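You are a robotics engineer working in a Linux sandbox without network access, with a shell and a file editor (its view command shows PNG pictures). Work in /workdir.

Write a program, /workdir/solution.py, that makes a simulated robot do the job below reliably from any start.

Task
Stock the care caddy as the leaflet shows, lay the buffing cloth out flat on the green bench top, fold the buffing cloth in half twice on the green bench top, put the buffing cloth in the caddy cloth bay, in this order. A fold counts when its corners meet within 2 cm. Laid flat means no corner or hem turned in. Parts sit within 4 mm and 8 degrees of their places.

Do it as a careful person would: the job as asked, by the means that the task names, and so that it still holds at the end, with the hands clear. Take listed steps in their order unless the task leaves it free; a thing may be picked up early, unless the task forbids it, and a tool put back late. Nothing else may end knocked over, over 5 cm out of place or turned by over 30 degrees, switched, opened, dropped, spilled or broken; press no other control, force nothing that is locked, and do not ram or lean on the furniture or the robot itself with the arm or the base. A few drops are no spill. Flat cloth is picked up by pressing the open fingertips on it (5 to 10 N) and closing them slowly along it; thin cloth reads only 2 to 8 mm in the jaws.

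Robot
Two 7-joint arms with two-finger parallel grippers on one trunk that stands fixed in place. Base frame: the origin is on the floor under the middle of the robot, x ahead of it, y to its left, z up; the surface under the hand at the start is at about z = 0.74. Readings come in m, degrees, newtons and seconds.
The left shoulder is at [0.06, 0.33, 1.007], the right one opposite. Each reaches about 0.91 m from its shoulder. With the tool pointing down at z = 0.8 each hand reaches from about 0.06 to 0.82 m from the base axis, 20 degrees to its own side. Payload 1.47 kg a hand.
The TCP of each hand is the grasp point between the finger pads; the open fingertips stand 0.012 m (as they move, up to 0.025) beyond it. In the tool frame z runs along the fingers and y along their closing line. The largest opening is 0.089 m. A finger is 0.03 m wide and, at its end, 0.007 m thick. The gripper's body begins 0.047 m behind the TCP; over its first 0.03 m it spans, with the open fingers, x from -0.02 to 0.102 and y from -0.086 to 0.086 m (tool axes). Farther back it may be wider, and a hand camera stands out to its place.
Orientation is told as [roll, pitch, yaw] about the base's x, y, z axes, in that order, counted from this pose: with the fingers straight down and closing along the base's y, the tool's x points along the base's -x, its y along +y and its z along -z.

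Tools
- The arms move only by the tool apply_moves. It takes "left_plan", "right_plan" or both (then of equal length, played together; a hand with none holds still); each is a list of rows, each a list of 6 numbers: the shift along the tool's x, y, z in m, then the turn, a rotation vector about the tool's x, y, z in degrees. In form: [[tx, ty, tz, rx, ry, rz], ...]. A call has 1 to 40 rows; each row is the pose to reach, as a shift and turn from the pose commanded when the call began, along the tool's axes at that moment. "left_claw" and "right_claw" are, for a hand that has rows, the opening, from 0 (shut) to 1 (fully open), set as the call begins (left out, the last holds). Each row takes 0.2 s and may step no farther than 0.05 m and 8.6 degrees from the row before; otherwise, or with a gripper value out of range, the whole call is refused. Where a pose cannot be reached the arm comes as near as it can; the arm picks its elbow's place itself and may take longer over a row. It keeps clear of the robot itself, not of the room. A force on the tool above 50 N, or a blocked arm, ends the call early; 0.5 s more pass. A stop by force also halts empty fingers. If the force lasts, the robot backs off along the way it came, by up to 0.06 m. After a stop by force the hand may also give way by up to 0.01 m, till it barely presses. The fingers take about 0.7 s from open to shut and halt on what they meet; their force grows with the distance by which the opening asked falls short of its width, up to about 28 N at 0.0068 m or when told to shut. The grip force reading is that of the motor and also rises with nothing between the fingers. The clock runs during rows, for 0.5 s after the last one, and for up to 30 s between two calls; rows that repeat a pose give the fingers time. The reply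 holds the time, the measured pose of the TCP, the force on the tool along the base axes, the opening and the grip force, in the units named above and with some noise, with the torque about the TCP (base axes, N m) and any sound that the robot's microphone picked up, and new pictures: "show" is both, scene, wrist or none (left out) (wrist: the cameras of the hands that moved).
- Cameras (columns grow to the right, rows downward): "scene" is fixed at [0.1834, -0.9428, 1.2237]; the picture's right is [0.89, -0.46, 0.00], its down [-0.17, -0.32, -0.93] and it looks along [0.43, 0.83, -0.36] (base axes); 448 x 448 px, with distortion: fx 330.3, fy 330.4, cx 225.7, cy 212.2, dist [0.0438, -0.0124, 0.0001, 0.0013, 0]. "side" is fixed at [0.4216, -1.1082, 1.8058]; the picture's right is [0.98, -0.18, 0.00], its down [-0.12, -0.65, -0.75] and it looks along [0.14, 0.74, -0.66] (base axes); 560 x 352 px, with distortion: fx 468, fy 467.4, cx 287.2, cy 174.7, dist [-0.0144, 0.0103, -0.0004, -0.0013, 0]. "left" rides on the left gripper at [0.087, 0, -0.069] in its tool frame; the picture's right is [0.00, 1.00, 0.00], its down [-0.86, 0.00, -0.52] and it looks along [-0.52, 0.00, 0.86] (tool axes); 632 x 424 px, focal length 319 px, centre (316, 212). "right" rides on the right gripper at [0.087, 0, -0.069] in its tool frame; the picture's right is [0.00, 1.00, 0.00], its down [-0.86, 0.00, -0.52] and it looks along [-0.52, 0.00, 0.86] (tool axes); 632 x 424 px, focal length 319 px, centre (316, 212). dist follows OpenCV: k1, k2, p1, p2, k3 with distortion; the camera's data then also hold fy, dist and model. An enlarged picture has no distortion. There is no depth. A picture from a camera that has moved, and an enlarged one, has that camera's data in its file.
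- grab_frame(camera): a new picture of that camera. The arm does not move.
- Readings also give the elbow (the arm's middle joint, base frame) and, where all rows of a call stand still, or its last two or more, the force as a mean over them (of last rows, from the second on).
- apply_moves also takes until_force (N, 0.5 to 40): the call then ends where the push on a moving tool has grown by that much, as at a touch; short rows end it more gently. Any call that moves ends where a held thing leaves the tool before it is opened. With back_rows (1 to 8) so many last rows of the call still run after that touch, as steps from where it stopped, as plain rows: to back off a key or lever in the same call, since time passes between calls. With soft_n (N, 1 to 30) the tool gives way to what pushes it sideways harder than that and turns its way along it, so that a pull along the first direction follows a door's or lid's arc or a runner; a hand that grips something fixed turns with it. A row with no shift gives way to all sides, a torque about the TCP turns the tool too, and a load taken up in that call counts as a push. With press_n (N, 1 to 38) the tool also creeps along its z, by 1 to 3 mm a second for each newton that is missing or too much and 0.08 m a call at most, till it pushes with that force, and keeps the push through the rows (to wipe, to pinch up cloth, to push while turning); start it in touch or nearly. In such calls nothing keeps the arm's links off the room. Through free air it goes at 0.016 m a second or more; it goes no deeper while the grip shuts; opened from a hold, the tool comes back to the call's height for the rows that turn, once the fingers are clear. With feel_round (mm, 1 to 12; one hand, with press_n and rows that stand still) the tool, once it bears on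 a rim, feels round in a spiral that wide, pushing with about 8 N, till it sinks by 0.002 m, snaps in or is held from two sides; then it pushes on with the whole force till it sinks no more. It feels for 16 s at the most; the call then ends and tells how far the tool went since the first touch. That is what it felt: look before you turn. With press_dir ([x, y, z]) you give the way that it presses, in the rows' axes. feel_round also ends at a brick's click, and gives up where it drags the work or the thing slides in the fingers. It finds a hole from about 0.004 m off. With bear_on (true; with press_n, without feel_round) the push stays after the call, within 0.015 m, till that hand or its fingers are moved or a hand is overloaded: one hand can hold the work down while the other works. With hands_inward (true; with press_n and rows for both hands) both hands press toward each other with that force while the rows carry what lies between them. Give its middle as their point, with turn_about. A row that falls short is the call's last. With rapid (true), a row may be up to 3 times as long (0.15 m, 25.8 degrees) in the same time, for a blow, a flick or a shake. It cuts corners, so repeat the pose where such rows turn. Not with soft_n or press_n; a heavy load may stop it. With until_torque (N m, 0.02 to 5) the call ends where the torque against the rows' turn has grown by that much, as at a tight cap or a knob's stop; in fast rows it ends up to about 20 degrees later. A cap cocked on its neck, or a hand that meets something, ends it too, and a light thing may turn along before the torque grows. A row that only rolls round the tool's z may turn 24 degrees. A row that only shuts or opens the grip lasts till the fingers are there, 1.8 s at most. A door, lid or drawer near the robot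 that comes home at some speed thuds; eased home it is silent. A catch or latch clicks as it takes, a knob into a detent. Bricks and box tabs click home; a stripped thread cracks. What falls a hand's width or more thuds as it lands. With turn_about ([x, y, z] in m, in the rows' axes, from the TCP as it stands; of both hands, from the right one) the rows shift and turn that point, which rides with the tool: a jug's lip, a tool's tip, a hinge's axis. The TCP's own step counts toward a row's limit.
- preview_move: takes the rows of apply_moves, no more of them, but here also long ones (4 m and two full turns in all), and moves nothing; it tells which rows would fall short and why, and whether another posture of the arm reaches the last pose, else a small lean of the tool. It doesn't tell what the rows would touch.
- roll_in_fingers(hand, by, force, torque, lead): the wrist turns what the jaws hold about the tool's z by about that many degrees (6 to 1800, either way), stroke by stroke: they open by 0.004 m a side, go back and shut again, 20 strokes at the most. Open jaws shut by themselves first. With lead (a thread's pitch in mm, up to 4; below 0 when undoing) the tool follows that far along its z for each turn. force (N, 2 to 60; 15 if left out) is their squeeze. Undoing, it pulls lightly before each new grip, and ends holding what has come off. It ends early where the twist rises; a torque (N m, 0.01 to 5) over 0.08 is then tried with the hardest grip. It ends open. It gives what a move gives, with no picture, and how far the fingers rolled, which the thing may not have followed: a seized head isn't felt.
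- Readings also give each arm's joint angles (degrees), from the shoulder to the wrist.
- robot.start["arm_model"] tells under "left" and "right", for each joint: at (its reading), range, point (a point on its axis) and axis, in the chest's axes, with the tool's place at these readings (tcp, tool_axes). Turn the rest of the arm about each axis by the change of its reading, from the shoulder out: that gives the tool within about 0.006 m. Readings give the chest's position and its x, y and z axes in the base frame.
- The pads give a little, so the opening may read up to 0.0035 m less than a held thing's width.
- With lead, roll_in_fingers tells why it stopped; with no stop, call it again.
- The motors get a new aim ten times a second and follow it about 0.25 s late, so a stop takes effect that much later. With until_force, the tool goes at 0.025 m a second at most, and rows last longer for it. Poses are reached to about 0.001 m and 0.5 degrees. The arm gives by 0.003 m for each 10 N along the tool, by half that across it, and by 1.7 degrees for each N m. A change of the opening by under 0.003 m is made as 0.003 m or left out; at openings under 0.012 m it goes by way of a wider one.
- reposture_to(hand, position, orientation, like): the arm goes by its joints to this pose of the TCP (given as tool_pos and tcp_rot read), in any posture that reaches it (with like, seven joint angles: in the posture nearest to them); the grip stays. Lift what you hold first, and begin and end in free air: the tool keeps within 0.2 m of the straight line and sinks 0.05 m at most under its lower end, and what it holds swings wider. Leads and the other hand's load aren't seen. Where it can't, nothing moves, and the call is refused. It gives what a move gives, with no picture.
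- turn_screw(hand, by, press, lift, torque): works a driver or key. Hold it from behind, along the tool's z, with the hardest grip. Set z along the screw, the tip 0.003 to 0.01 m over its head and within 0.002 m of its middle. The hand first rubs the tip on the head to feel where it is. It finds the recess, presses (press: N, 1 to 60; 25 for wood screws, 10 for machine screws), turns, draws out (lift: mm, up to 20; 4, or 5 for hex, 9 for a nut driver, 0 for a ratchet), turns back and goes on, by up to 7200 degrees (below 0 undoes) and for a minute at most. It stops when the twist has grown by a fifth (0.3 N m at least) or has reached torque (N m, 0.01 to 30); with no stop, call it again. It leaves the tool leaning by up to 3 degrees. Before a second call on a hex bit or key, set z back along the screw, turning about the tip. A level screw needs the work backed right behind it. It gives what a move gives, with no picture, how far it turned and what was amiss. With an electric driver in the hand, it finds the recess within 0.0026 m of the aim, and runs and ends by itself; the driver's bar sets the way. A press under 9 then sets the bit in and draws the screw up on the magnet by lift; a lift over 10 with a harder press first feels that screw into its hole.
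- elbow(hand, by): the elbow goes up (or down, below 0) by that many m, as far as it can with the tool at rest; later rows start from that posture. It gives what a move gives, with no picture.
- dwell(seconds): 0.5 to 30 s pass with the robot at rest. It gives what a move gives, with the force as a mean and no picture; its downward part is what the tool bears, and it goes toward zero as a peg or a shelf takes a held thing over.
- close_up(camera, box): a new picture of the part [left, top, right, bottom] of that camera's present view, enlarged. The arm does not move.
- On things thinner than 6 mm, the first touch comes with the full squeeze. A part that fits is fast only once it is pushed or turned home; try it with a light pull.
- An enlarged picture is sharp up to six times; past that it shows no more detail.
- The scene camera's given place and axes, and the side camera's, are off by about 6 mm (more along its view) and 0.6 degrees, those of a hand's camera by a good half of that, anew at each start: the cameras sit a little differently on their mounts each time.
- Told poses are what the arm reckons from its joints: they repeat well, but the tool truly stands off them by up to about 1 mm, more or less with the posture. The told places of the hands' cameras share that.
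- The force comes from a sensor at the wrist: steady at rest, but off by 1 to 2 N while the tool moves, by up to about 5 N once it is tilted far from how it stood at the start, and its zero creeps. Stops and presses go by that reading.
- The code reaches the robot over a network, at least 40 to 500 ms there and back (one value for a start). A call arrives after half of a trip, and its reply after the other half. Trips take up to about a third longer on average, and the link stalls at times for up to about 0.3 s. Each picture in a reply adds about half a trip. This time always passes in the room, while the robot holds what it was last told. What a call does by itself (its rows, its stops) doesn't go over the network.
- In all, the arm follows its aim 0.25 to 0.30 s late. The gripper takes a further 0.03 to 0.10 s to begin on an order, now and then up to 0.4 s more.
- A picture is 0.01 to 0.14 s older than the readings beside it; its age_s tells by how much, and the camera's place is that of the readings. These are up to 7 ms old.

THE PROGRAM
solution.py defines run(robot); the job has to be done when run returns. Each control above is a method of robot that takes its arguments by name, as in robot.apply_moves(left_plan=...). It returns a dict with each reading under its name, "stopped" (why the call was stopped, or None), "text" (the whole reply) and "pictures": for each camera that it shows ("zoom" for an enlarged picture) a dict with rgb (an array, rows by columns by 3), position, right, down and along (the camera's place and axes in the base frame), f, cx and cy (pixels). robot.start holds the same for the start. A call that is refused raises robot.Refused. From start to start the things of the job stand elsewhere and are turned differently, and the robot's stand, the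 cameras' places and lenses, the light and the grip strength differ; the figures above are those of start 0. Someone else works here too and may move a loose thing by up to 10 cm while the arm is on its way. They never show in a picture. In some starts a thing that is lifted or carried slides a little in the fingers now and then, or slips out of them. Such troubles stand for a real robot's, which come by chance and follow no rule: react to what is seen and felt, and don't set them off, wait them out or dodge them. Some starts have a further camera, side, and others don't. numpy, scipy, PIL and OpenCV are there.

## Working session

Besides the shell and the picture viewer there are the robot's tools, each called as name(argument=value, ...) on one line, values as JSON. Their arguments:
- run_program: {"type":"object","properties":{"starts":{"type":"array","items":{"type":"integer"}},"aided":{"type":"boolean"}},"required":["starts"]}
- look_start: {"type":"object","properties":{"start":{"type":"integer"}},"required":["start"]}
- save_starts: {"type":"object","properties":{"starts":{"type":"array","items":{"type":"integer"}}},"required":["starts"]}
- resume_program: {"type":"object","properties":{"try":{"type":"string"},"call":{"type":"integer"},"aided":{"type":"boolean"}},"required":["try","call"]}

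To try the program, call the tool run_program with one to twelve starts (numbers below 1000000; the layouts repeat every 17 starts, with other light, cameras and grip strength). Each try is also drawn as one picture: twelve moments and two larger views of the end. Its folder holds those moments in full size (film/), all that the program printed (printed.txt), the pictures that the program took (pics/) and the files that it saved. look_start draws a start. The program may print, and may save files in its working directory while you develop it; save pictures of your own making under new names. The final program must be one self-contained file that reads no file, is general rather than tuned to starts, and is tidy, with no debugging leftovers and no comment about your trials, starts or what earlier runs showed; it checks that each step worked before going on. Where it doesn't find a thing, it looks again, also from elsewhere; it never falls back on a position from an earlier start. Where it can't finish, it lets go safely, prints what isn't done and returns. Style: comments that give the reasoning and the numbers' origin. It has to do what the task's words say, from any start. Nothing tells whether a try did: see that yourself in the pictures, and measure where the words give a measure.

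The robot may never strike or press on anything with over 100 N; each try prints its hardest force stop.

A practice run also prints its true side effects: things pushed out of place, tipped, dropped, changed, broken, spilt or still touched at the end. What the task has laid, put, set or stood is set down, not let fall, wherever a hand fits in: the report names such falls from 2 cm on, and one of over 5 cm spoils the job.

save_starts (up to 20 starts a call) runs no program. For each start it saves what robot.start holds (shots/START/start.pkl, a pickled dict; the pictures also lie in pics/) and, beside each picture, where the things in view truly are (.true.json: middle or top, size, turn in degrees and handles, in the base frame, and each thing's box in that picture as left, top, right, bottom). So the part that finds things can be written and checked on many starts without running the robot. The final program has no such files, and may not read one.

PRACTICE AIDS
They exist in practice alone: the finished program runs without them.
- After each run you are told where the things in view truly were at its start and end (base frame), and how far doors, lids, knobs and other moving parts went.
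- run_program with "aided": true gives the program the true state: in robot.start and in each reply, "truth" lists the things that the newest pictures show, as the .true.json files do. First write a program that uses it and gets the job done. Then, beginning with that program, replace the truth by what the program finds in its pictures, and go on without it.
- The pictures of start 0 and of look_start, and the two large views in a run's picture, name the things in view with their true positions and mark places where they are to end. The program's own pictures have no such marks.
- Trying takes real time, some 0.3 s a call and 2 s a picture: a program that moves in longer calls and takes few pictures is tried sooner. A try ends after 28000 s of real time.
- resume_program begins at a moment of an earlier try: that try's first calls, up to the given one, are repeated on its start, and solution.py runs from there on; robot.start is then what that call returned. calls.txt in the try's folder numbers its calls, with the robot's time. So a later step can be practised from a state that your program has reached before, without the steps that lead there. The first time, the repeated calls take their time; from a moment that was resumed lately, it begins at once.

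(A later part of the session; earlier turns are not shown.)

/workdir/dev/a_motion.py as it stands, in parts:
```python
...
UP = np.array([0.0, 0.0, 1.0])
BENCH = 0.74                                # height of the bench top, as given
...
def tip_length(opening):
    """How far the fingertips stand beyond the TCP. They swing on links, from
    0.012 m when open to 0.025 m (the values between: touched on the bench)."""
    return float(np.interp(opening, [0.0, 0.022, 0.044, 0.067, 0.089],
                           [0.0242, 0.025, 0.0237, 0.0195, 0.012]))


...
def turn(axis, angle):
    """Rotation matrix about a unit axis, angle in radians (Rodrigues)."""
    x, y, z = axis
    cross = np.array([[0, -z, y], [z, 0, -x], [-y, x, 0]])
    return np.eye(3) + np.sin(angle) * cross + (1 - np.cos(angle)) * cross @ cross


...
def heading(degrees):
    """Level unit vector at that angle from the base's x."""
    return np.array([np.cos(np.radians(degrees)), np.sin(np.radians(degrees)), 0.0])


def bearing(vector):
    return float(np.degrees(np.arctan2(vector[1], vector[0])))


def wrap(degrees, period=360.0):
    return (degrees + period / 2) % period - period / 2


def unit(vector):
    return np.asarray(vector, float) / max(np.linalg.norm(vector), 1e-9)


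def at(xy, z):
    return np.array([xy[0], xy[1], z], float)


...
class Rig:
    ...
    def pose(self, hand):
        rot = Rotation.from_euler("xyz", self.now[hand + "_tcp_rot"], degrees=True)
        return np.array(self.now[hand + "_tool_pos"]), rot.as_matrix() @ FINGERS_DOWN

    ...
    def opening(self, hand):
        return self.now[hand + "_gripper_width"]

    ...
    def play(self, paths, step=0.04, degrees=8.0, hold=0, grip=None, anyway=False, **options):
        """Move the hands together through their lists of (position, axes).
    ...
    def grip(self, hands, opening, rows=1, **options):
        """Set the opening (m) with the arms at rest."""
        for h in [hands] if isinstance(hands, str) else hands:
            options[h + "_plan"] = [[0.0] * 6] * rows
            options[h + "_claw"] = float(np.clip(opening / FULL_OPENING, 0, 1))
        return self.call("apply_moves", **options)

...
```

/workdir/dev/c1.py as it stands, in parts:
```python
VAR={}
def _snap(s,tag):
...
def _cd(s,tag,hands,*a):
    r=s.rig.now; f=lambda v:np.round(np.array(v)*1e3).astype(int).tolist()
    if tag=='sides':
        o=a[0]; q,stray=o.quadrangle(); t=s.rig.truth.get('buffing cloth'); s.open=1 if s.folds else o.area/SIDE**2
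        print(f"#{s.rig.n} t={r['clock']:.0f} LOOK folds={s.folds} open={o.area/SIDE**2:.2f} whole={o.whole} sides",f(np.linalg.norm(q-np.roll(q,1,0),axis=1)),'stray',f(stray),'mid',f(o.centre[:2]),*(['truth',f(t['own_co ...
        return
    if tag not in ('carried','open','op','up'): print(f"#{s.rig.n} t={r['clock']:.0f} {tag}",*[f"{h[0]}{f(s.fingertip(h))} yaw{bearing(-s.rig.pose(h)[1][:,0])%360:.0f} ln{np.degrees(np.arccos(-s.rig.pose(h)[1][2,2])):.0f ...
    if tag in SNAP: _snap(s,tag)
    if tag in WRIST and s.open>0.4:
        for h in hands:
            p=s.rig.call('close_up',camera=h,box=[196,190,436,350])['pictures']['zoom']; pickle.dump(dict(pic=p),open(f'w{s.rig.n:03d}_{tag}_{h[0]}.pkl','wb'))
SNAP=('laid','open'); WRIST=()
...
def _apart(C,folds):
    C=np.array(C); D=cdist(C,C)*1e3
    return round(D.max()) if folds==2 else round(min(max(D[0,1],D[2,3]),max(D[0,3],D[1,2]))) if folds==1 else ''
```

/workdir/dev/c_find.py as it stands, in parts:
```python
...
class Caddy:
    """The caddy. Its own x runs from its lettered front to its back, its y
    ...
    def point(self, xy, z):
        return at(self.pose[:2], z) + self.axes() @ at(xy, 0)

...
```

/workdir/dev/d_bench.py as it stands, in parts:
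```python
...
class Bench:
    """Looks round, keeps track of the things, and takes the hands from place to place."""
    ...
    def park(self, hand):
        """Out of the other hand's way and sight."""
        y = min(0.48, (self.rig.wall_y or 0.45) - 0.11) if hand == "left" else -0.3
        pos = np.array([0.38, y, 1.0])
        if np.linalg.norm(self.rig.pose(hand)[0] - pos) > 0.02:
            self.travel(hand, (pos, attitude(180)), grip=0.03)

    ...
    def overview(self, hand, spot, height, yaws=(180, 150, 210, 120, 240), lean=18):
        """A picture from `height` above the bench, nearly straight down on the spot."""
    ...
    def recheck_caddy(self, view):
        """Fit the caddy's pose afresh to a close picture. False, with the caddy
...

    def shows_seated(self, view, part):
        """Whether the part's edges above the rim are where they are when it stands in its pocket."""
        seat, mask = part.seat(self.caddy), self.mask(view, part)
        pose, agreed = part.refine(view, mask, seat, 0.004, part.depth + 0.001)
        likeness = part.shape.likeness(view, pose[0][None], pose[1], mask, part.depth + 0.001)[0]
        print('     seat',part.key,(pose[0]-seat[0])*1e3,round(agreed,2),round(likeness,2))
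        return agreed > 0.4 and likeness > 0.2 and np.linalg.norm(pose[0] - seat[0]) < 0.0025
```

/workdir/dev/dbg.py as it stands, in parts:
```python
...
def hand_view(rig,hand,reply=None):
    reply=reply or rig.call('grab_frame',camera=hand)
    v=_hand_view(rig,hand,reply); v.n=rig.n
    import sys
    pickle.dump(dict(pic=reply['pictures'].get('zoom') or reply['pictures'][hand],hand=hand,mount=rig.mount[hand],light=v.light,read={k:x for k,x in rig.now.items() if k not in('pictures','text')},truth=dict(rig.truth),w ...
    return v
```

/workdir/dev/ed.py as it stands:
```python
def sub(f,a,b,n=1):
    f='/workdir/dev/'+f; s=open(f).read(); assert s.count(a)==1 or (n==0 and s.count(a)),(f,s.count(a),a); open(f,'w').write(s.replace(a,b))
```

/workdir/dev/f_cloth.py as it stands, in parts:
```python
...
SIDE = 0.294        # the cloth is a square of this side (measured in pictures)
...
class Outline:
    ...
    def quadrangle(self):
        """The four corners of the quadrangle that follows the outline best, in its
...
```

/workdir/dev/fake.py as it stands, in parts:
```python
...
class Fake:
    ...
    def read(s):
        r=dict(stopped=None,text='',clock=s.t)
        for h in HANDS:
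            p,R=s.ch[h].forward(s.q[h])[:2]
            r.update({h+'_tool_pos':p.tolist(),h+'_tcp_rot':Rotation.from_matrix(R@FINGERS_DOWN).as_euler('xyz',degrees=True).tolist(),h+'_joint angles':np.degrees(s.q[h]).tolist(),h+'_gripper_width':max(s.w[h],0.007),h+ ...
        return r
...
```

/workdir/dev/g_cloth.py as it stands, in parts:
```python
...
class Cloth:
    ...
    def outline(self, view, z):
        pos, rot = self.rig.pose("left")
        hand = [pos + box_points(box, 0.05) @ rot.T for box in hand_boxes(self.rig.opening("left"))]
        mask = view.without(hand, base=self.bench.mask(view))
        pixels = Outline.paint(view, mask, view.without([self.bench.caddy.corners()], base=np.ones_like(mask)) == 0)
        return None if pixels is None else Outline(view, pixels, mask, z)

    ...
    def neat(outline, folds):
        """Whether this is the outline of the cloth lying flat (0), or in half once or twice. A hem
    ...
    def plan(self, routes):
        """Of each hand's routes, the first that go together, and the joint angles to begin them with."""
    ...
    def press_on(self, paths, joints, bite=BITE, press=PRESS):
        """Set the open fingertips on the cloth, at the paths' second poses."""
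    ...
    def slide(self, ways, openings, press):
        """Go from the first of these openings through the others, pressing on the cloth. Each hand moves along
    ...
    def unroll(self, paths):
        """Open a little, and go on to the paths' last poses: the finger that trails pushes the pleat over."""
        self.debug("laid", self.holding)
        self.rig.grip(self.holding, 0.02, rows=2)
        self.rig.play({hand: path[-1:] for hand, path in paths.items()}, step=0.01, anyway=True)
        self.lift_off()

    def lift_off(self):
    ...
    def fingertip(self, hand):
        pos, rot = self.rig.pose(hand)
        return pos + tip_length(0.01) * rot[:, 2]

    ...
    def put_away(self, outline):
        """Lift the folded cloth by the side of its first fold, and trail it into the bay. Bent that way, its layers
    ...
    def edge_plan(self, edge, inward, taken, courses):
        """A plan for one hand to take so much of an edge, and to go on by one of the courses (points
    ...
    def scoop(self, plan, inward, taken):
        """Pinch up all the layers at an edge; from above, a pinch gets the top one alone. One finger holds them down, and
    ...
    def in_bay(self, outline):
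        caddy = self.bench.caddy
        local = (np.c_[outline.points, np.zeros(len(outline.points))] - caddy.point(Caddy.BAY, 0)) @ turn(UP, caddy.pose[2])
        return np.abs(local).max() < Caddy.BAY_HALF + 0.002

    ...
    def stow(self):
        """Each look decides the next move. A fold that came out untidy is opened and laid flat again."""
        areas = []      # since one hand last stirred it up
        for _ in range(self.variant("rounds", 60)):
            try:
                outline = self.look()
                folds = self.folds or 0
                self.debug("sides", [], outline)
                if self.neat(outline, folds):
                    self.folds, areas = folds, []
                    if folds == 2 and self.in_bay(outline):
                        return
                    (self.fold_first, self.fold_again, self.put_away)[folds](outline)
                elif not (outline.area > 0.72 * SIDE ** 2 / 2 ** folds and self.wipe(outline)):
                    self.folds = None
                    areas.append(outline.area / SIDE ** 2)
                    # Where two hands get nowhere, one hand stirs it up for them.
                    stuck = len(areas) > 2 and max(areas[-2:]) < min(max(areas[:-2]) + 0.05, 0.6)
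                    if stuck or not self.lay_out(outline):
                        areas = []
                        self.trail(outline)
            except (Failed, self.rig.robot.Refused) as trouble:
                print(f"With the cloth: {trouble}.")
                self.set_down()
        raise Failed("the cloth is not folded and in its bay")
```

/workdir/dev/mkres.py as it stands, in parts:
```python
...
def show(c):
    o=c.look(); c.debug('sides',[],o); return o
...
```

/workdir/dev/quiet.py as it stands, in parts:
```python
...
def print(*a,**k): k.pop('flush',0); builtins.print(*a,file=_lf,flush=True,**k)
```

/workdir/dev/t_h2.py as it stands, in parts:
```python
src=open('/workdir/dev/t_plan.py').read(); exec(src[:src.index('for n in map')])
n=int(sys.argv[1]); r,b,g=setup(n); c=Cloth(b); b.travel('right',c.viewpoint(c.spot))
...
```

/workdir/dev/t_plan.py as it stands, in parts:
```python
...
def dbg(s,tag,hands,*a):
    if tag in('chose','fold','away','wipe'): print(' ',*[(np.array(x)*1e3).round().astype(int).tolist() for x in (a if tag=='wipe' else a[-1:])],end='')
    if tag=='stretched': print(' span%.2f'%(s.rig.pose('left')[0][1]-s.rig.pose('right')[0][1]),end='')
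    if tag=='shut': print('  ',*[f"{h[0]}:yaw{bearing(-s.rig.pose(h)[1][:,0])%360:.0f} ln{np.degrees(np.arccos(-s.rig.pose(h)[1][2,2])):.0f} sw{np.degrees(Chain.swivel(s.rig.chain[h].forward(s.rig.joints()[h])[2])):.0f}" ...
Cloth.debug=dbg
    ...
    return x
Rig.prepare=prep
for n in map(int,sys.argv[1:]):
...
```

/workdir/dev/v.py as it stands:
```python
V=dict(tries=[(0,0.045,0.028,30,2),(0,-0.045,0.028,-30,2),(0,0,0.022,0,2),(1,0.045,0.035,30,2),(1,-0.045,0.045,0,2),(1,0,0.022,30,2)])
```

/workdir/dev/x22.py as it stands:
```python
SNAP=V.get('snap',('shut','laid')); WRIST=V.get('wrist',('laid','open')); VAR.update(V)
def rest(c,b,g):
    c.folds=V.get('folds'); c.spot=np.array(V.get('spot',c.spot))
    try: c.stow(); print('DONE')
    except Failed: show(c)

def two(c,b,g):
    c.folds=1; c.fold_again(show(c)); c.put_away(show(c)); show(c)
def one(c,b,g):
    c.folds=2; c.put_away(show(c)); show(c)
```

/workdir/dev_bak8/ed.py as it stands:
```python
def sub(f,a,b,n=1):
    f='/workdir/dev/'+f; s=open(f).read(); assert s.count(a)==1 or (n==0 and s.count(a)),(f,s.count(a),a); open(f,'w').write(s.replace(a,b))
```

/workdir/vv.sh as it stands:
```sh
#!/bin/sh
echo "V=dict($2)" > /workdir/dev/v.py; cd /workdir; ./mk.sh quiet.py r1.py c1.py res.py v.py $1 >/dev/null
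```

```bash
cd /workdir; python3 - <<'E'
exec(open('/workdir/dev/ed.py').read())
sub('d_bench.py','''    def shows_seated(self''','''    def check_caddy(self):
        """Look whether someone has moved the caddy; if so, look again where it is now."""
        self.park("left")
        for _ in range(3):
            if self.recheck_caddy(self.overview("right", self.caddy.point((0, 0), BENCH), 0.38)):
                return

    def shows_seated(self''')
sub('t_plan.py',"if tag in('chose','fold','away','wipe')","if tag in('chose','fold','away','wipe','again')")
sub('t_plan.py',"if tag=='shut':","if tag in('shut','scoop','laid'):")
sub('t_plan.py',"Rig.prepare=prep","Rig.prepare=prep; Bench.recheck_caddy=lambda s,v:True; hand_view0=hand_view\ndef hand_view(rig,hand,reply=None): return hand_view0(rig,hand,reply) if reply else None")
E
nproc; for g in "0 1" "2 5" "7 8" "10 11" "12 15"; do F=1 python3 dev/t_plan.py $g > /tmp/p_${g// /_}.txt 2>&1 & done; wait; cat /tmp/p_*.txt | cut -c1-220
```

```text
2

start 0 0.278 0.014 [ 0.762 -0.12   0.247]
  fold1 view [-0.02 -0.01]  [90, 180, 20]   r:yaw270 ln0 sw-0 l:yaw270 ln0 sw-42   r:yaw270 ln0 sw0 l:yaw270 ln0 sw-38 -> None cpu1.4 sim28 rep2
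  fold2 view [0.06 0.  ]  [6]   l:yaw180 ln2 sw-30   l:yaw180 ln0 sw-37 -> None cpu2.3 sim34 rep1
  bay view [ 0.06 -0.  ]  [0]   r:yaw270 ln2 sw3   r:yaw270 ln0 sw3 -> None cpu3.2 sim38 rep2
start 1 0.378 0.014 [ 0.827 -0.004  0.382]
  fold1 view [-0.02 -0.01]  [90, 180, 20]   r:yaw270 ln0 sw0 l:yaw270 ln0 sw-33   r:yaw270 ln0 sw-0 l:yaw270 ln0 sw-31 -> None cpu2.0 sim28 rep2
  fold2 view [-0.03  0.  ]  [6]   l:yaw180 ln2 sw-33   l:yaw180 ln0 sw-37 -> None cpu3.6 sim34 rep1
  bay view [0.06 0.03]  [0]   r:yaw270 ln2 sw1   r:yaw270 ln0 sw1 -> None cpu7.6 sim43 rep4
start 10 0.428 0.014 [ 0.885 -0.14   0.232]
  fold1 view [-0.02 -0.01]  [90, 180, 20]   r:yaw270 ln0 sw-0 l:yaw270 ln0 sw-32   r:yaw270 ln0 sw-0 l:yaw270 ln0 sw-31 -> None cpu2.7 sim28 rep2
  fold2 view [-0.03  0.  ]  [6]   l:yaw180 ln2 sw-36   l:yaw180 ln0 sw-39 -> None cpu5.3 sim37 rep2
  bay view [-0.03  0.  ]  [0]   r:yaw270 ln2 sw1   r:yaw270 ln0 sw1 -> None cpu12.4 sim45 rep5
start 11 0.378 0.114 [0.837 0.076 0.247]
  fold1 view [-0.02 -0.09]  [90, 180, 20]   r:yaw270 ln0 sw0 l:yaw270 ln0 sw-33   r:yaw270 ln0 sw-0 l:yaw270 ln0 sw-31 -> None cpu1.2 sim27 rep2
  fold2 view [-0.02 -0.01]  [6]   l:yaw180 ln2 sw-39   l:yaw180 ln0 sw-41 -> None cpu1.2 sim34 rep1
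  bay view [-0.03  0.  ]  [0]   r:yaw270 ln2 sw1   r:yaw270 ln0 sw1 -> None cpu2.3 sim43 rep4
start 12 0.278 0.214 [0.72  0.064 0.314]
  fold1 view [-0.02 -0.09]  [90, 180, 20]   r:yaw270 ln0 sw0 l:yaw270 ln0 sw-30   r:yaw270 ln0 sw-0 l:yaw270 ln0 sw-27 -> None cpu5.6 sim28 rep2
  fold2 view [-0.02 -0.09]  [6]   l:yaw180 ln2 sw-32   l:yaw180 ln0 sw-33 -> None cpu3.1 sim33 rep1
  bay view [-0.03 -0.08]  [0]   r:yaw270 ln2 sw1   r:yaw270 ln0 sw0 -> None cpu7.4 sim42 rep4
start 15 0.228 0.064 [0.654 0.028 0.105]
  fold1 view [ 0.06 -0.05]  [90, 180, 20]   r:yaw270 ln0 sw0 l:yaw270 ln0 sw-44   r:yaw270 ln0 sw0 l:yaw270 ln0 sw-41 -> None cpu1.6 sim26 rep1
  fold2 view [-0.02 -0.01]  [6]   l:yaw180 ln2 sw-23   l:yaw180 ln0 sw-31 -> None cpu2.9 sim35 rep2
  bay view [0.06 0.  ]  [0]   r:yaw270 ln2 sw3   r:yaw270 ln0 sw2 -> None cpu2.2 sim38 rep2
start 2 0.328 0.014 [ 0.795 -0.02  -0.157]
  fold1 view [-0.02 -0.01]  [90, 180, 20]   r:yaw270 ln0 sw-0 l:yaw270 ln0 sw-32   r:yaw270 ln0 sw0 l:yaw270 ln0 sw-29 -> None cpu2.1 sim28 rep2
  fold2 view [-0.02 -0.01]  [6]   l:yaw180 ln2 sw-31   l:yaw180 ln0 sw-37 -> None cpu4.6 sim33 rep1
  bay view [ 0.06 -0.  ]  [0]   r:yaw270 ln2 sw-1   r:yaw270 ln0 sw0 -> None cpu6.8 sim39 rep2
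start 5 0.278 0.064 [ 0.737  0.028 -0.015]
  fold1 view [ 0.06 -0.05]  [90, 180, 20]   r:yaw270 ln0 sw-0 l:yaw270 ln0 sw-49   r:yaw270 ln0 sw0 l:yaw270 ln0 sw-47 -> None cpu2.6 sim25 rep1
  fold2 view [-0.02 -0.01]  [6]   l:yaw180 ln2 sw-32   l:yaw180 ln0 sw-39 -> None cpu3.7 sim33 rep1
  bay view [0.06 0.  ]  [0]   r:yaw270 ln2 sw-0   r:yaw270 ln0 sw1 -> None cpu2.3 sim39 rep2
start 7 0.278 0.114 [ 0.745 -0.06  -0.007]
  fold1 view [-0.03 -0.08]  [90, 180, 20]   r:yaw270 ln0 sw-0 l:yaw270 ln0 sw-39   r:yaw270 ln0 sw-0 l:yaw270 ln0 sw-35 -> None cpu1.9 sim26 rep1
  fold2 view [-0.02 -0.01]  [6]   l:yaw180 ln2 sw-35   l:yaw180 ln0 sw-41 -> None cpu4.1 sim33 rep1
  bay view [0.06 0.03]  [0]   r:yaw270 ln2 sw-3   r:yaw270 ln0 sw-1 -> None cpu3.4 sim41 rep3
start 8 0.328 0.064 [ 0.713 -0.112 -0.037]
  fold1 view [-0.02 -0.01]  [90, 180, 20]   r:yaw270 ln0 sw-0 l:yaw270 ln0 sw-32   r:yaw270 ln0 sw-0 l:yaw270 ln0 sw-29 -> None cpu2.1 sim28 rep2
  fold2 view [-0.02 -0.01]  [6]   l:yaw180 ln2 sw-34   l:yaw180 ln0 sw-38 -> None cpu3.4 sim33 rep1
  bay view [0.06 0.03]  [0]   r:yaw270 ln2 sw1   r:yaw270 ln0 sw1 -> None cpu4.9 sim39 rep2
```

```bash
cd /workdir; python3 - <<'E'
exec(open('/workdir/dev/ed.py').read())
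sub('g_cloth.py','''                if self.neat(outline, folds):
                    self.folds, areas = folds, []
                    if folds == 2 and self.in_bay(outline):
                        return
''','''                if folds == 2 and self.in_bay(outline) and outline.area > 0.2 * SIDE ** 2:
                    return
                if self.neat(outline, folds):
                    self.folds, areas = folds, []
''')
sub('c1.py',"if tag in WRIST and s.open>0.4:","if tag in WRIST:")
sub('c1.py',"if tag in SNAP: _snap(s,tag)","if tag in SNAP and s.folds: _snap(s,tag)")
sub('c1.py',"box=[196,190,436,350]","box=[136,120,496,360]")
E
python3 dev/mkres.py 048/5@270=rest 048/13@229=rest; ./vv.sh "x22.py" "rounds=4,snap=('laid',),wrist=('scoop',)"
```

```text
[(433.8, 'rest'), (401.1, 'rest')]
```

resume_program(try="048_start5", call=270, aided=true)

```text
start 5: the program ran to its end; ended at 553 s after 72 calls; force stops 0; side effects: none; picture: runs/068_start5/film.png
truly, at the start (base frame, m): guitar polish bottle middle [0.313, -0.271, 0.796], turned -43.0 degrees; lemon oil bottle middle [0.381, -0.307, 0.789], turned 110.0 degrees; fret paste tin middle [0.362, -0.105, 0.753], turned -145.0 degrees; string cleaner stick middle [0.324, -0.195, 0.78], turned -144.0 degrees; fret eraser middle [0.461, 0.058, 0.754], turned -138.0 degrees; dusting brush middle [0.373, -0.033, 0.79], turned -64.0 degrees; buffing cloth middle [0.484, 0.199, 0.76], its own corners [[0.437, 0.175, 0.741], [0.488, 0.11, 0.741], [0.421, 0.15, 0.763], [0.538, 0.288, 0.744]], 21% lying open; green bench top top [0.677, 0.085, 0.74], turned 90.0 degrees; caddy cloth bay top [0.532, -0.086, 0.746], turned 90.0 degrees; care caddy middle [0.532, -0.152, 0.757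], turned -90.0 degrees; care kit leaflet middle [0.835, -0.106, 0.873], turned -90.0 degrees
truly, at the end (base frame, m): guitar polish bottle middle [0.599, -0.28, 0.804], turned -39.0 degrees; lemon oil bottle middle [0.598, -0.212, 0.797], turned 179.0 degrees; fret paste tin middle [0.531, -0.28, 0.775], turned -55.0 degrees; string cleaner stick middle [0.535, -0.212, 0.788], turned -144.0 degrees; fret eraser middle [0.465, -0.277, 0.774], turned -90.0 degrees; dusting brush middle [0.473, -0.209, 0.798], turned -104.0 degrees; buffing cloth middle [0.538, -0.094, 0.754], its own corners [[0.59, -0.178, 0.747], [0.612, -0.151, 0.747], [0.58, -0.173, 0.763], [0.58, -0.179, 0.766]], 27% lying open; green bench top top [0.677, 0.085, 0.74], turned 90.0 degrees; caddy cloth bay top [0.532, -0.086, 0.746], turned 90.0 degrees; care caddy middle [0.532, -0.152, 0.757], turned -90.0 degrees; care kit leaflet middle [0.835, -0.106, 0.873], turned -90.0 degrees
```

```bash
cd /workdir; S=280x210 python3 dev/rows.py 068
```

```text
068 #4 t=436 LOOK folds=None open=0.99 whole=True sides [297, 294, 285, 294] stray 6 mid [440, 206] truth [[580, 65, 741], [294, 63, 741], [291, 351, 745], [585, 353, 742]] 0.98 0.752 apart
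#4 t=436 fold [90, 180, 20]
#11 t=454 shut r[441, 76, 742] yaw270 ln1 sw-1 F[-1.2, -0.4, 7.3] w2.8 l[441, 337, 742] yaw270 ln0 sw-41 F[-0.1, -0.4, 6.8] w2.8
#12 t=460 laid r[433, 80, 746] yaw270 ln0 sw-1 F[-0.6, 0.2, 0.5] w2.3 l[433, 340, 747] yaw270 ln0 sw-38 F[0.1, -0.2, 0.1] w2.8
#23 t=472 LOOK folds=1 open=0.50 whole=True sides [296, 146, 296, 145] stray 5 mid [495, 211] truth [[562, 68, 750], [558, 73, 750], [564, 360, 741], [563, 360, 744]] 0.49 0.757 apart 6
#24 t=477 again [497, 359, 744] [6]
#34 t=490 scoop l[498, 330, 742] yaw179 ln2 sw-35 F[0.0, -0.4, 5.8] w8.0
#38 t=500 scoop l[497, 330, 742] yaw199 ln2 sw-38 F[-0.4, -1.2, 4.9] w7.1
#40 t=504 laid l[493, 90, 749] yaw179 ln0 sw-41 F[-0.3, 0.0, 0.0] w7.1
#50 t=517 LOOK folds=2 open=0.25 whole=True sides [146, 147, 149, 148] stray 4 mid [494, 125] truth [[564, 57, 743], [567, 57, 741], [560, 54, 753], [564, 51, 750]] 0.25 0.756 apart 14
#53 t=522 away [419, 124, 740] [0]
#62 t=537 scoop r[450, 124, 744] yaw270 ln2 sw-0 F[-2.0, -0.1, 5.0] w3.2
#64 t=544 laid r[481, -87, 759] yaw270 ln0 sw0 F[-0.3, 0.1, 2.2] w2.8
#72 t=553 LOOK folds=2 open=0.25 whole=True sides [145, 160, 144, 141] stray 16 mid [539, -95] truth [[590, -178, 747], [612, -151, 747], [580, -173, 763], [580, -179, 766]] 0.27 0.779 apart 47
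DONE
```

View /workdir/v/a.png

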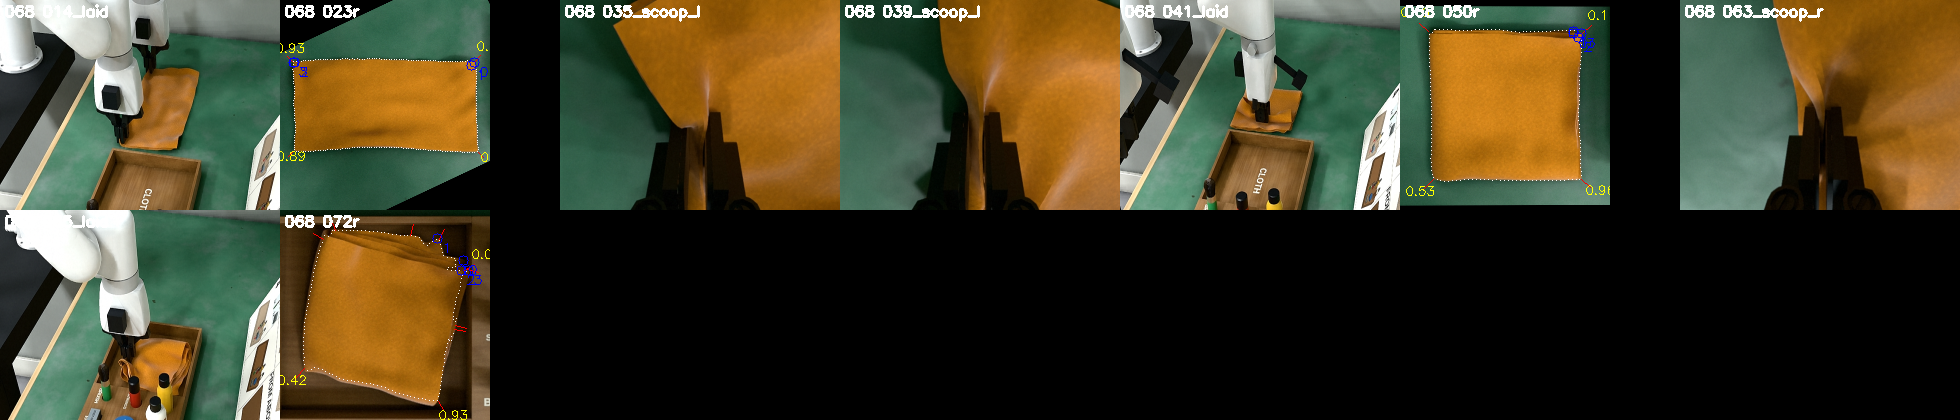

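```bash
cd /workdir; cat > dev/x25.py <<'E'
SNAP=V.get('snap',()); WRIST=V.get('wrist',('scoop',)); VAR.update(V)
def tr(c,tag,h):
    g=c.rig; _snap(c,tag); t=g.truth['buffing cloth']; f=c.fingertip(h)
    print(tag,np.round((np.array(t['own_corners'])-f)*1e3).astype(int).tolist(),_apart(t['own_corners'],2),g.opening(h))
def stepwise(c):
    old=c.carry
    def carry(paths,**k):
        (h,P),=paths.items()
        for i,p in enumerate(P):
            old({h:[p]},**k)
            if i in V.get('at',(0,2,4)): tr(c,f'c{i}',h)
    c.carry=carry
def under(pivot,way,rot,op,lean):
    R=turn(np.cross(way,UP),np.radians(lean))@rot; y=R[:,1]*np.sign(R[:,1]@way)
    return pivot+(op/2+0.007)*y-tip_length(op)*R[:,2],R
def leanscoop(c,plan,way,taken):
    g=c.rig; (h,P),=plan[0].items(); rot=P[1][1]; P[1]=(P[1][0],turn(np.cross(way,UP),np.radians(V.get('tilt',2)))@rot); bite=taken+0.008; press=5
    c.press_on(*plan,bite=bite,press=press); least=V.get('least',0.016)
    c.slide({h:way},np.linspace(bite,least,4),press); c.debug('scoop',[h])
    op=V.get('op',0.03); anchor=at(c.fingertip(h)+least/2*way,BENCH+0.0005)
    g.play({h:[under(anchor-(op+0.007)*way,way,rot,op,8)]},grip=op,hold=1,anyway=True)
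    g.play({h:[under(anchor-(op+0.007)*way,way,rot,op,V.get('lean',35)),under(anchor-V.get('short',0.018)*way,way,rot,op,V.get('lean',35))]},step=0.006,anyway=True); c.debug('scoop',[h])
    g.grip(h,0,rows=4); c.debug('scoop',[h]); return True
def away(c,b,g):
    print(V); c.folds=2; c.spine=heading(180); stepwise(c); b.check_caddy=lambda:None
    if V.get('how')=='lean': c.scoop=lambda *a:leanscoop(c,*a)
    c.put_away(show(c)); show(c)
E
python3 dev/mkres.py 068/5@320=away; ./vv.sh "x25.py" "taken3=0.04,how='lean'"
```

```text
[(517.4, 'away')]
```

resume_program(try="068_start5", call=320, aided=true)

```text
start 5: the program ran to its end; ended at 561 s after 36 calls; force stops 0; side effects: none; picture: runs/069_start5/film.png
truly, at the start (base frame, m): guitar polish bottle middle [0.313, -0.271, 0.796], turned -43.0 degrees; lemon oil bottle middle [0.381, -0.307, 0.789], turned 110.0 degrees; fret paste tin middle [0.362, -0.105, 0.753], turned -145.0 degrees; string cleaner stick middle [0.324, -0.195, 0.78], turned -144.0 degrees; fret eraser middle [0.461, 0.058, 0.754], turned -138.0 degrees; dusting brush middle [0.373, -0.033, 0.79], turned -64.0 degrees; buffing cloth middle [0.484, 0.199, 0.76], its own corners [[0.437, 0.175, 0.741], [0.488, 0.11, 0.741], [0.421, 0.15, 0.763], [0.538, 0.288, 0.744]], 21% lying open; green bench top top [0.677, 0.085, 0.74], turned 90.0 degrees; caddy cloth bay top [0.532, -0.086, 0.746], turned 90.0 degrees; care caddy middle [0.532, -0.152, 0.757], turned -90.0 degrees; care kit leaflet middle [0.835, -0.106, 0.873], turned -90.0 degrees
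truly, at the end (base frame, m): guitar polish bottle middle [0.599, -0.28, 0.804], turned -39.0 degrees; lemon oil bottle middle [0.598, -0.212, 0.797], turned 179.0 degrees; fret paste tin middle [0.531, -0.28, 0.775], turned -55.0 degrees; string cleaner stick middle [0.535, -0.212, 0.788], turned -144.0 degrees; fret eraser middle [0.465, -0.277, 0.774], turned -90.0 degrees; dusting brush middle [0.473, -0.209, 0.798], turned -104.0 degrees; buffing cloth middle [0.552, -0.043, 0.762], its own corners [[0.594, 0.018, 0.741], [0.607, 0.017, 0.741], [0.586, -0.149, 0.753], [0.594, -0.138, 0.753]], 34% lying open; green bench top top [0.677, 0.085, 0.74], turned 90.0 degrees; caddy cloth bay top [0.532, -0.086, 0.746], turned 90.0 degrees; care caddy middle [0.532, -0.152, 0.757], turned -90.0 degrees; care kit leaflet middle [0.835, -0.106, 0.873], turned -90.0 degrees
```

```bash
cd /workdir; ./vv.sh "x25.py" "taken3=0.045"
```

```text
(no output)
```

resume_program(try="068_start5", call=320, aided=true)

```text
start 5: the program ran to its end; ended at 563 s after 37 calls; force stops 0; side effects: none; picture: runs/070_start5/film.png
truly, at the start (base frame, m): guitar polish bottle middle [0.313, -0.271, 0.796], turned -43.0 degrees; lemon oil bottle middle [0.381, -0.307, 0.789], turned 110.0 degrees; fret paste tin middle [0.362, -0.105, 0.753], turned -145.0 degrees; string cleaner stick middle [0.324, -0.195, 0.78], turned -144.0 degrees; fret eraser middle [0.461, 0.058, 0.754], turned -138.0 degrees; dusting brush middle [0.373, -0.033, 0.79], turned -64.0 degrees; buffing cloth middle [0.484, 0.199, 0.76], its own corners [[0.437, 0.175, 0.741], [0.488, 0.11, 0.741], [0.421, 0.15, 0.763], [0.538, 0.288, 0.744]], 21% lying open; green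 bench top top [0.677, 0.085, 0.74], turned 90.0 degrees; caddy cloth bay top [0.532, -0.086, 0.746], turned 90.0 degrees; care caddy middle [0.532, -0.152, 0.757], turned -90.0 degrees; care kit leaflet middle [0.835, -0.106, 0.873], turned -90.0 degrees
truly, at the end (base frame, m): guitar polish bottle middle [0.599, -0.28, 0.804], turned -39.0 degrees; lemon oil bottle middle [0.598, -0.212, 0.797], turned 179.0 degrees; fret paste tin middle [0.531, -0.28, 0.775], turned -55.0 degrees; string cleaner stick middle [0.535, -0.212, 0.788], turned -144.0 degrees; fret eraser middle [0.465, -0.277, 0.774], turned -90.0 degrees; dusting brush middle [0.473, -0.209, 0.798], turned -104.0 degrees; buffing cloth middle [0.525, -0.087, 0.754], its own corners [[0.589, -0.162, 0.747], [0.556, -0.121, 0.747], [0.578, -0.16, 0.765], [0.595, -0.163, 0.756]], 25% lying open; green bench top top [0.677, 0.085, 0.74], turned 90.0 degrees; caddy cloth bay top [0.532, -0.086, 0.746], turned 90.0 degrees; care caddy middle [0.532, -0.152, 0.757], turned -90.0 degrees; care kit leaflet middle [0.835, -0.106, 0.873], turned -90.0 degrees
```

```bash
cd /workdir; S=280x210 python3 dev/rows.py 069 070
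```

```text
069 {'taken3': 0.04, 'how': 'lean'}
#5 t=521 LOOK folds=2 open=0.25 whole=True sides [148, 147, 147, 149] stray 4 mid [493, 125] truth [[564, 57, 743], [567, 57, 741], [560, 54, 753], [564, 51, 750]] 0.25 0.756 apart 14
#5 t=521 away [419, 124, 740] [0]
#13 t=535 scoop r[451, 125, 744] yaw270 ln2 sw-1 F[-1.2, 0.1, 5.4] w15.6
#16 t=538 scoop r[457, 125, 753] yaw270 ln35 sw18 F[-4.8, 0.1, 4.9] w29.7
#18 t=540 scoop r[458, 124, 751] yaw270 ln35 sw18 F[-1.7, 0.0, 0.1] w10.3
c0 [[85, -69, -57], [88, -70, -59], [79, -72, -47], [85, -75, -51]] 15 0.0108
c2 [[-9, 102, -181], [6, 105, -181], [34, -49, -112], [9, -44, -129]] 171 0.0103
c4 [[67, 105, -55], [84, 105, -51], [93, -62, -42], [77, -50, -49]] 170 0.0103
#29 t=553 laid r[488, -85, 760] yaw270 ln0 sw0 F[-0.4, -0.1, 0.5] w10.8
#36 t=561 LOOK folds=2 open=0.33 whole=True sides [253, 138, 206, 128] stray 35 mid [551, -50] truth [[594, 18, 741], [607, 17, 741], [586, -149, 753], [594, -138, 753]] 0.34 0.793 apart 168

070 {'taken3': 0.045}
#5 t=521 LOOK folds=2 open=0.25 whole=True sides [148, 146, 147, 149] stray 4 mid [493, 125] truth [[564, 57, 743], [567, 57, 741], [560, 54, 753], [564, 51, 750]] 0.25 0.756 apart 14
#5 t=521 away [419, 124, 740] [0]
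#15 t=538 scoop r[464, 125, 744] yaw270 ln3 sw-1 F[-2.2, -0.3, 5.4] w8.7
#19 t=543 scoop r[465, 124, 744] yaw290 ln2 sw-4 F[-0.4, -0.1, 4.2] w3.7
c0 [[90, -62, -54], [90, -62, -56], [87, -64, -49], [91, -68, -51]] 8 0.0037
c2 [[2, -78, -100], [-35, -41, -126], [32, -79, -87], [28, -80, -102]] 86 0.0037
c4 [[62, -77, -51], [30, -36, -51], [87, -73, -35], [87, -79, -36]] 73 0.0037
#30 t=555 laid r[492, -86, 760] yaw270 ln0 sw-0 F[-0.5, -0.1, 0.7] w3.7
#37 t=563 LOOK folds=2 open=0.24 whole=True sides [139, 149, 153, 142] stray 10 mid [527, -87] truth [[589, -162, 747], [556, -121, 747], [578, -160, 765], [595, -163, 756]] 0.25 0.777 apart 58
```

View /workdir/v/a.png

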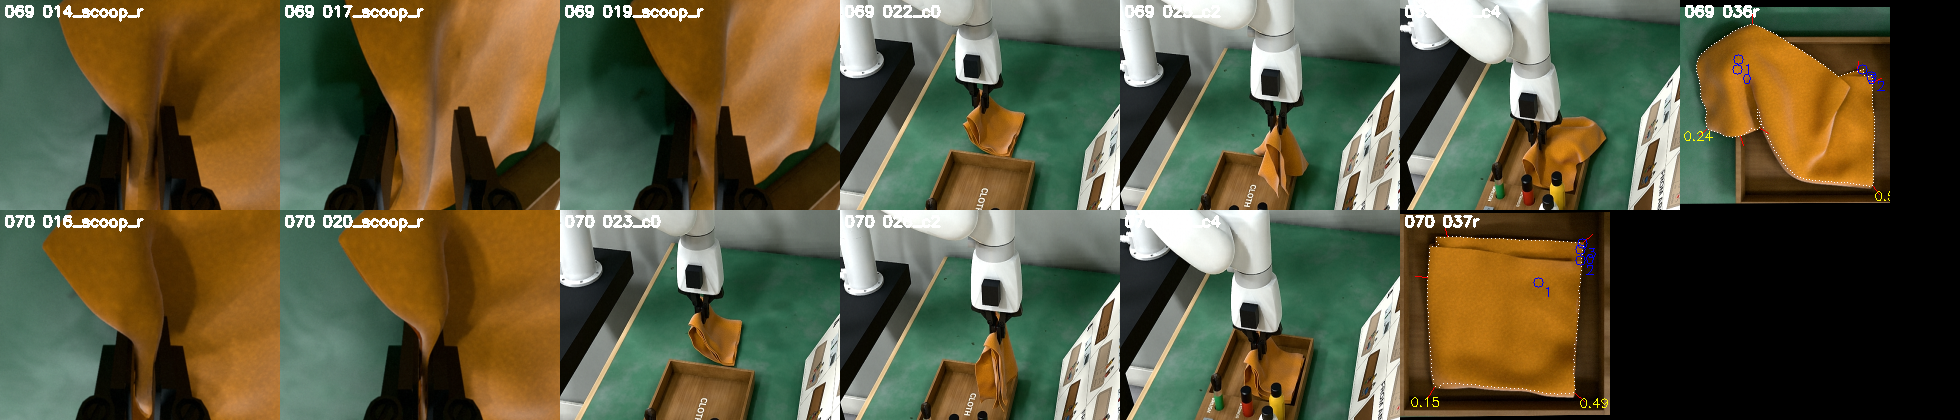

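```bash
cd /workdir; cat >> dev/x25.py <<'E'
def corner(c,b,g):
    print(V); c.folds=2; stepwise(c); o=show(c); q=o.quadrangle()[0]; t=np.mean(g.truth['buffing cloth']['own_corners'],0)
    i=np.argmin(np.linalg.norm(q-t,axis=1)); edge,out=at(q[i],BENCH),unit(q[i]-q[i-2]); taken=V.get('taken',0.045); caddy=b.caddy
    bay=caddy.point(Caddy.BAY,Caddy.BAY_FLOOR); half=SIDE/4*2**.5; hanging=2*half-taken+0.005; courses=[]
    for turned in sorted(wrap(np.degrees(caddy.pose[2])+45+90*np.arange(4)-bearing(out)),key=abs):
        way=heading(bearing(out)+turned); end=bay+(half-taken+V.get('more',0.0))*way
        courses.append(([edge-(taken+0.02)*out+0.06*UP,edge-(taken+0.1)*out+(hanging+0.065)*UP,at(end-(hanging+0.01)*way,BENCH+hanging+0.065),end-(hanging+0.01)*way+(hanging+0.015)*UP,end-0.035*way+0.05*UP,end+0.012*UP,end+0.015*way+0.004*UP],turned))
    plan=c.edge_plan(edge,-out,taken,courses); (h,P),=plan[0].items(); way=unit(at(P[-1][0]-P[-2][0],0)); print(h,bearing(out),bearing(way))
    if c.scoop(plan,-out,taken):
        c.spot=bay; c.carry({h:P[2:-1]}); c.debug('scoop',[h])
        if V.get('rel','rev')=='rev':
            g.grip(h,0,rows=4,press_n=3); c.slide({h:way},(0.005,0.018,0.033),3); c.debug('scoop',[h]); c.lift_off()
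        else: c.unroll(plan[0])
    show(c)
E
python3 dev/mkres.py 068/5@320=corner 060/2@255=corner; ./vv.sh "x25.py" "taken=0.045,at=(0,2,4)"
```

```text
[(517.4, 'corner'), (412.3, 'corner')]
```

resume_program(try="068_start5", call=320, aided=true)

```text
start 5: the program ran to its end; ended at 558 s after 36 calls; force stops 0; side effects: none; picture: runs/071_start5/film.png
truly, at the start (base frame, m): guitar polish bottle middle [0.313, -0.271, 0.796], turned -43.0 degrees; lemon oil bottle middle [0.381, -0.307, 0.789], turned 110.0 degrees; fret paste tin middle [0.362, -0.105, 0.753], turned -145.0 degrees; string cleaner stick middle [0.324, -0.195, 0.78], turned -144.0 degrees; fret eraser middle [0.461, 0.058, 0.754], turned -138.0 degrees; dusting brush middle [0.373, -0.033, 0.79], turned -64.0 degrees; buffing cloth middle [0.484, 0.199, 0.76], its own corners [[0.437, 0.175, 0.741], [0.488, 0.11, 0.741], [0.421, 0.15, 0.763], [0.538, 0.288, 0.744]], 21% lying open; green bench top top [0.677, 0.085, 0.74], turned 90.0 degrees; caddy cloth bay top [0.532, -0.086, 0.746], turned 90.0 degrees; care caddy middle [0.532, -0.152, 0.757], turned -90.0 degrees; care kit leaflet middle [0.835, -0.106, 0.873], turned -90.0 degrees
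truly, at the end (base frame, m): guitar polish bottle middle [0.599, -0.28, 0.804], turned -39.0 degrees; lemon oil bottle middle [0.598, -0.212, 0.797], turned 179.0 degrees; fret paste tin middle [0.531, -0.28, 0.775], turned -55.0 degrees; string cleaner stick middle [0.535, -0.212, 0.788], turned -144.0 degrees; fret eraser middle [0.465, -0.277, 0.774], turned -90.0 degrees; dusting brush middle [0.473, -0.209, 0.798], turned -104.0 degrees; buffing cloth middle [0.539, -0.074, 0.751], its own corners [[0.59, -0.146, 0.753], [0.592, -0.142, 0.751], [0.586, -0.155, 0.771], [0.589, -0.154, 0.754]], 26% lying open; green bench top top [0.677, 0.085, 0.74], turned 90.0 degrees; caddy cloth bay top [0.532, -0.086, 0.746], turned 90.0 degrees; care caddy middle [0.532, -0.152, 0.757], turned -90.0 degrees; care kit leaflet middle [0.835, -0.106, 0.873], turned -90.0 degrees
```

resume_program(try="060_start2", call=255, aided=true)

```text
start 2: the program ran to its end; ended at 467 s after 37 calls; force stops 0; side effects: none; picture: runs/072_start2/film.png
truly, at the start (base frame, m): guitar polish bottle middle [0.354, -0.129, 0.796], turned 0.0 degrees; lemon oil bottle middle [0.486, 0.029, 0.789], turned -49.0 degrees; fret paste tin middle [0.429, -0.204, 0.753], turned -172.0 degrees; string cleaner stick middle [0.405, -0.314, 0.78], turned -56.0 degrees; fret eraser middle [0.359, 0.0, 0.754], turned -66.0 degrees; dusting brush middle [0.546, 0.051, 0.79], turned -124.0 degrees; buffing cloth middle [0.515, 0.221, 0.758], its own corners [[0.478, 0.229, 0.741], [0.504, 0.122, 0.741], [0.451, 0.195, 0.745], [0.596, 0.329, 0.741]], 23% lying open; green bench top top [0.727, 0.035, 0.74], turned 90.0 degrees; caddy cloth bay top [0.582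, -0.136, 0.746], turned 90.0 degrees; care caddy middle [0.582, -0.202, 0.757], turned -90.0 degrees
truly, at the end (base frame, m): guitar polish bottle middle [0.648, -0.329, 0.804], turned 0.0 degrees; lemon oil bottle middle [0.648, -0.261, 0.797], turned 10.0 degrees; fret paste tin middle [0.581, -0.33, 0.775], turned -13.0 degrees; string cleaner stick middle [0.586, -0.261, 0.788], turned 34.0 degrees; fret eraser middle [0.516, -0.329, 0.774], turned -90.0 degrees; dusting brush middle [0.523, -0.26, 0.798], turned -84.0 degrees; buffing cloth middle [0.597, -0.143, 0.761], its own corners [[0.521, -0.062, 0.765], [0.529, -0.061, 0.765], [0.619, -0.097, 0.747], [0.534, -0.077, 0.747]], 25% lying open; green bench top top [0.727, 0.035, 0.74], turned 90.0 degrees; caddy cloth bay top [0.582, -0.136, 0.746], turned 90.0 degrees; care caddy middle [0.582, -0.202, 0.757], turned -90.0 degrees
```

```bash
cd /workdir; S=280x210 python3 dev/rows.py 071 072
```

```text
071 {'taken': 0.045, 'at': (0, 2, 4)}
#5 t=521 LOOK folds=2 open=0.25 whole=True sides [149, 146, 147, 149] stray 4 mid [493, 125] truth [[564, 57, 743], [567, 57, 741], [560, 54, 753], [564, 51, 750]] 0.25 0.756 apart 14
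right -44.778109334073534 -44.99999999999985
#15 t=537 scoop r[534, 84, 745] yaw225 ln2 sw-2 F[0.5, -0.9, 5.3] w3.9
c0 [[2, 0, 7], [4, 2, 3], [-4, -3, 26], [-5, -7, 14]] 25 0.0037
c2 [[2, 0, 7], [4, 2, 3], [-4, -3, 26], [-4, -6, 14]] 25 0.0037
c4 [[1, -1, 6], [4, 1, 1], [-5, -4, 25], [-5, -7, 13]] 26 0.0037
#26 t=549 scoop r[573, -128, 758] yaw225 ln0 sw2 F[-0.6, 0.0, 1.3] w3.9
#30 t=553 scoop r[583, -139, 753] yaw225 ln0 sw3 F[-0.5, -0.1, 0.4] w32.9
#36 t=558 LOOK folds=2 open=0.25 whole=True sides [150, 140, 146, 148] stray 5 mid [536, -75] truth [[590, -146, 753], [592, -142, 751], [586, -155, 771], [589, -154, 754]] 0.26 0.771 apart 25

072 {'taken': 0.045, 'at': (0, 2, 4)}
#5 t=416 LOOK folds=2 open=0.26 whole=True sides [148, 146, 151, 156] stray 7 mid [588, 252] truth [[659, 327, 746], [654, 319, 747], [658, 319, 741], [661, 321, 745]] 0.27 0.76 apart 9
left 46.390276614428174 135.0000000000001
#15 t=438 scoop l[629, 298, 745] yaw136 ln2 sw-34 F[1.0, 1.0, 5.2] w4.3
c0 [[4, 2, 27], [2, 0, 33], [44, 47, -56], [8, 2, 1]] 109 0.004
c2 [[-8, 13, 24], [-10, 14, 29], [-44, 90, -225], [4, 6, 0]] 267 0.004
c4 [[3, 4, 29], [3, 2, 33], [57, 19, -49], [4, 6, 1]] 100 0.004
#26 t=454 scoop l[540, -94, 759] yaw225 ln0 sw-54 F[-0.1, -0.1, 0.6] w4.0
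#30 t=458 scoop l[530, -83, 753] yaw225 ln0 sw-54 F[-0.1, 0.2, 0.4] w33.1
#37 t=466 LOOK folds=2 open=0.24 whole=True sides [141, 148, 116, 189] stray 26 mid [598, -136] truth [[521, -62, 765], [529, -61, 765], [619, -97, 747], [534, -77, 747]] 0.25 0.817 apart 106
```

View /workdir/v/a.png

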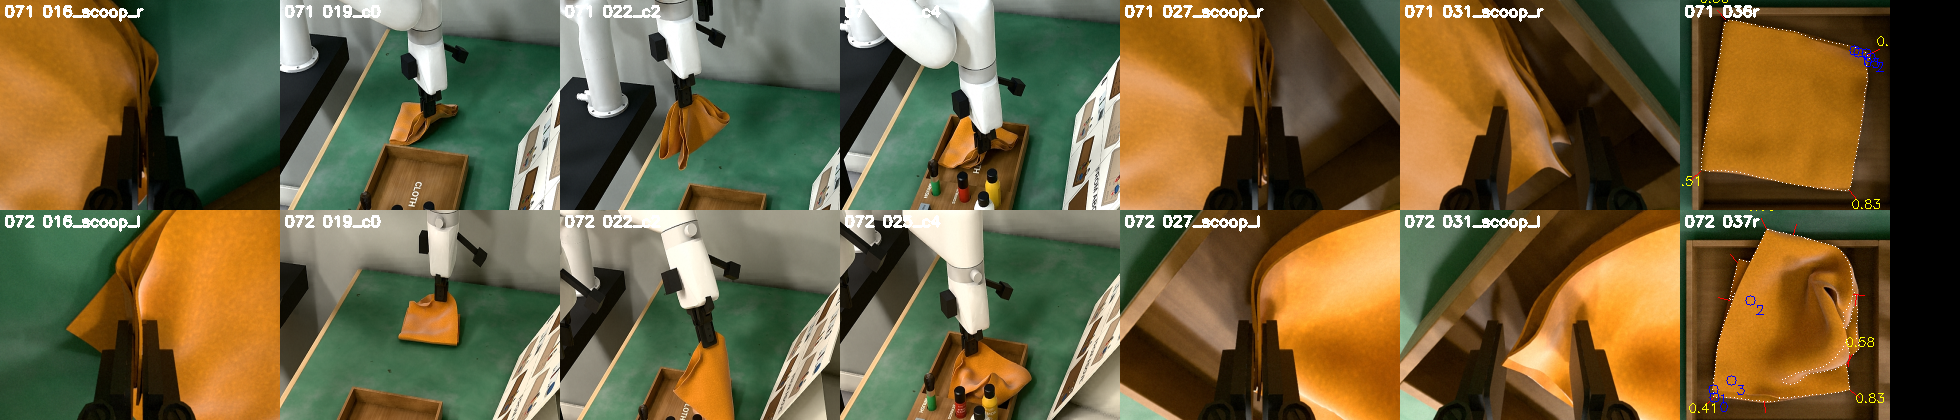

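```bash
cd /workdir; cat >> dev/x25.py <<'E'
def tipped(rot,inward,h,op): return turn(np.cross(inward,UP),min(np.arctan2(h,op+0.007),0.18))@rot
def scoop2(c,plan,inward,taken):
    g=c.rig; (h,P),=plan[0].items(); bite=taken+c.BESIDE; H=V.get('h',0.0); press=V.get('press',9); rot=P[1][1]
    tip=P[1][0]+tip_length(0.01)*rot[:,2]; R=tipped(rot,inward,H,bite); P[1]=tip-tip_length(0.01)*R[:,2],R
    c.press_on(*plan,bite=bite,press=press); c.debug('scoop',[h]); ops=np.linspace(bite,0,6)
    for a,o in zip(ops,ops[1:]):
        pos,r0=g.pose(h); R=tipped(rot,inward,H,o)
        g.play({h:[(pos+tip_length(a)*r0[:,2]+(a-o)/2*inward-tip_length(o)*R[:,2],R)]},step=0.01,grip=o,hold=1,anyway=True,press_n=press)
    g.grip(h,0,rows=4,press_n=press); c.debug('scoop',[h]); return True
def corner2(c,b,g):
    c.BESIDE=V.get('beside',0.008); c.scoop=lambda *a:scoop2(c,*a); corner(c,b,g)
E
python3 dev/mkres.py 068/5@320=corner2 060/2@255=corner2; ./vv.sh "x25.py" "taken=0.06,beside=-0.02,at=(0,2),more=0.015"
```

```text
[(517.4, 'corner2'), (412.3, 'corner2')]
```

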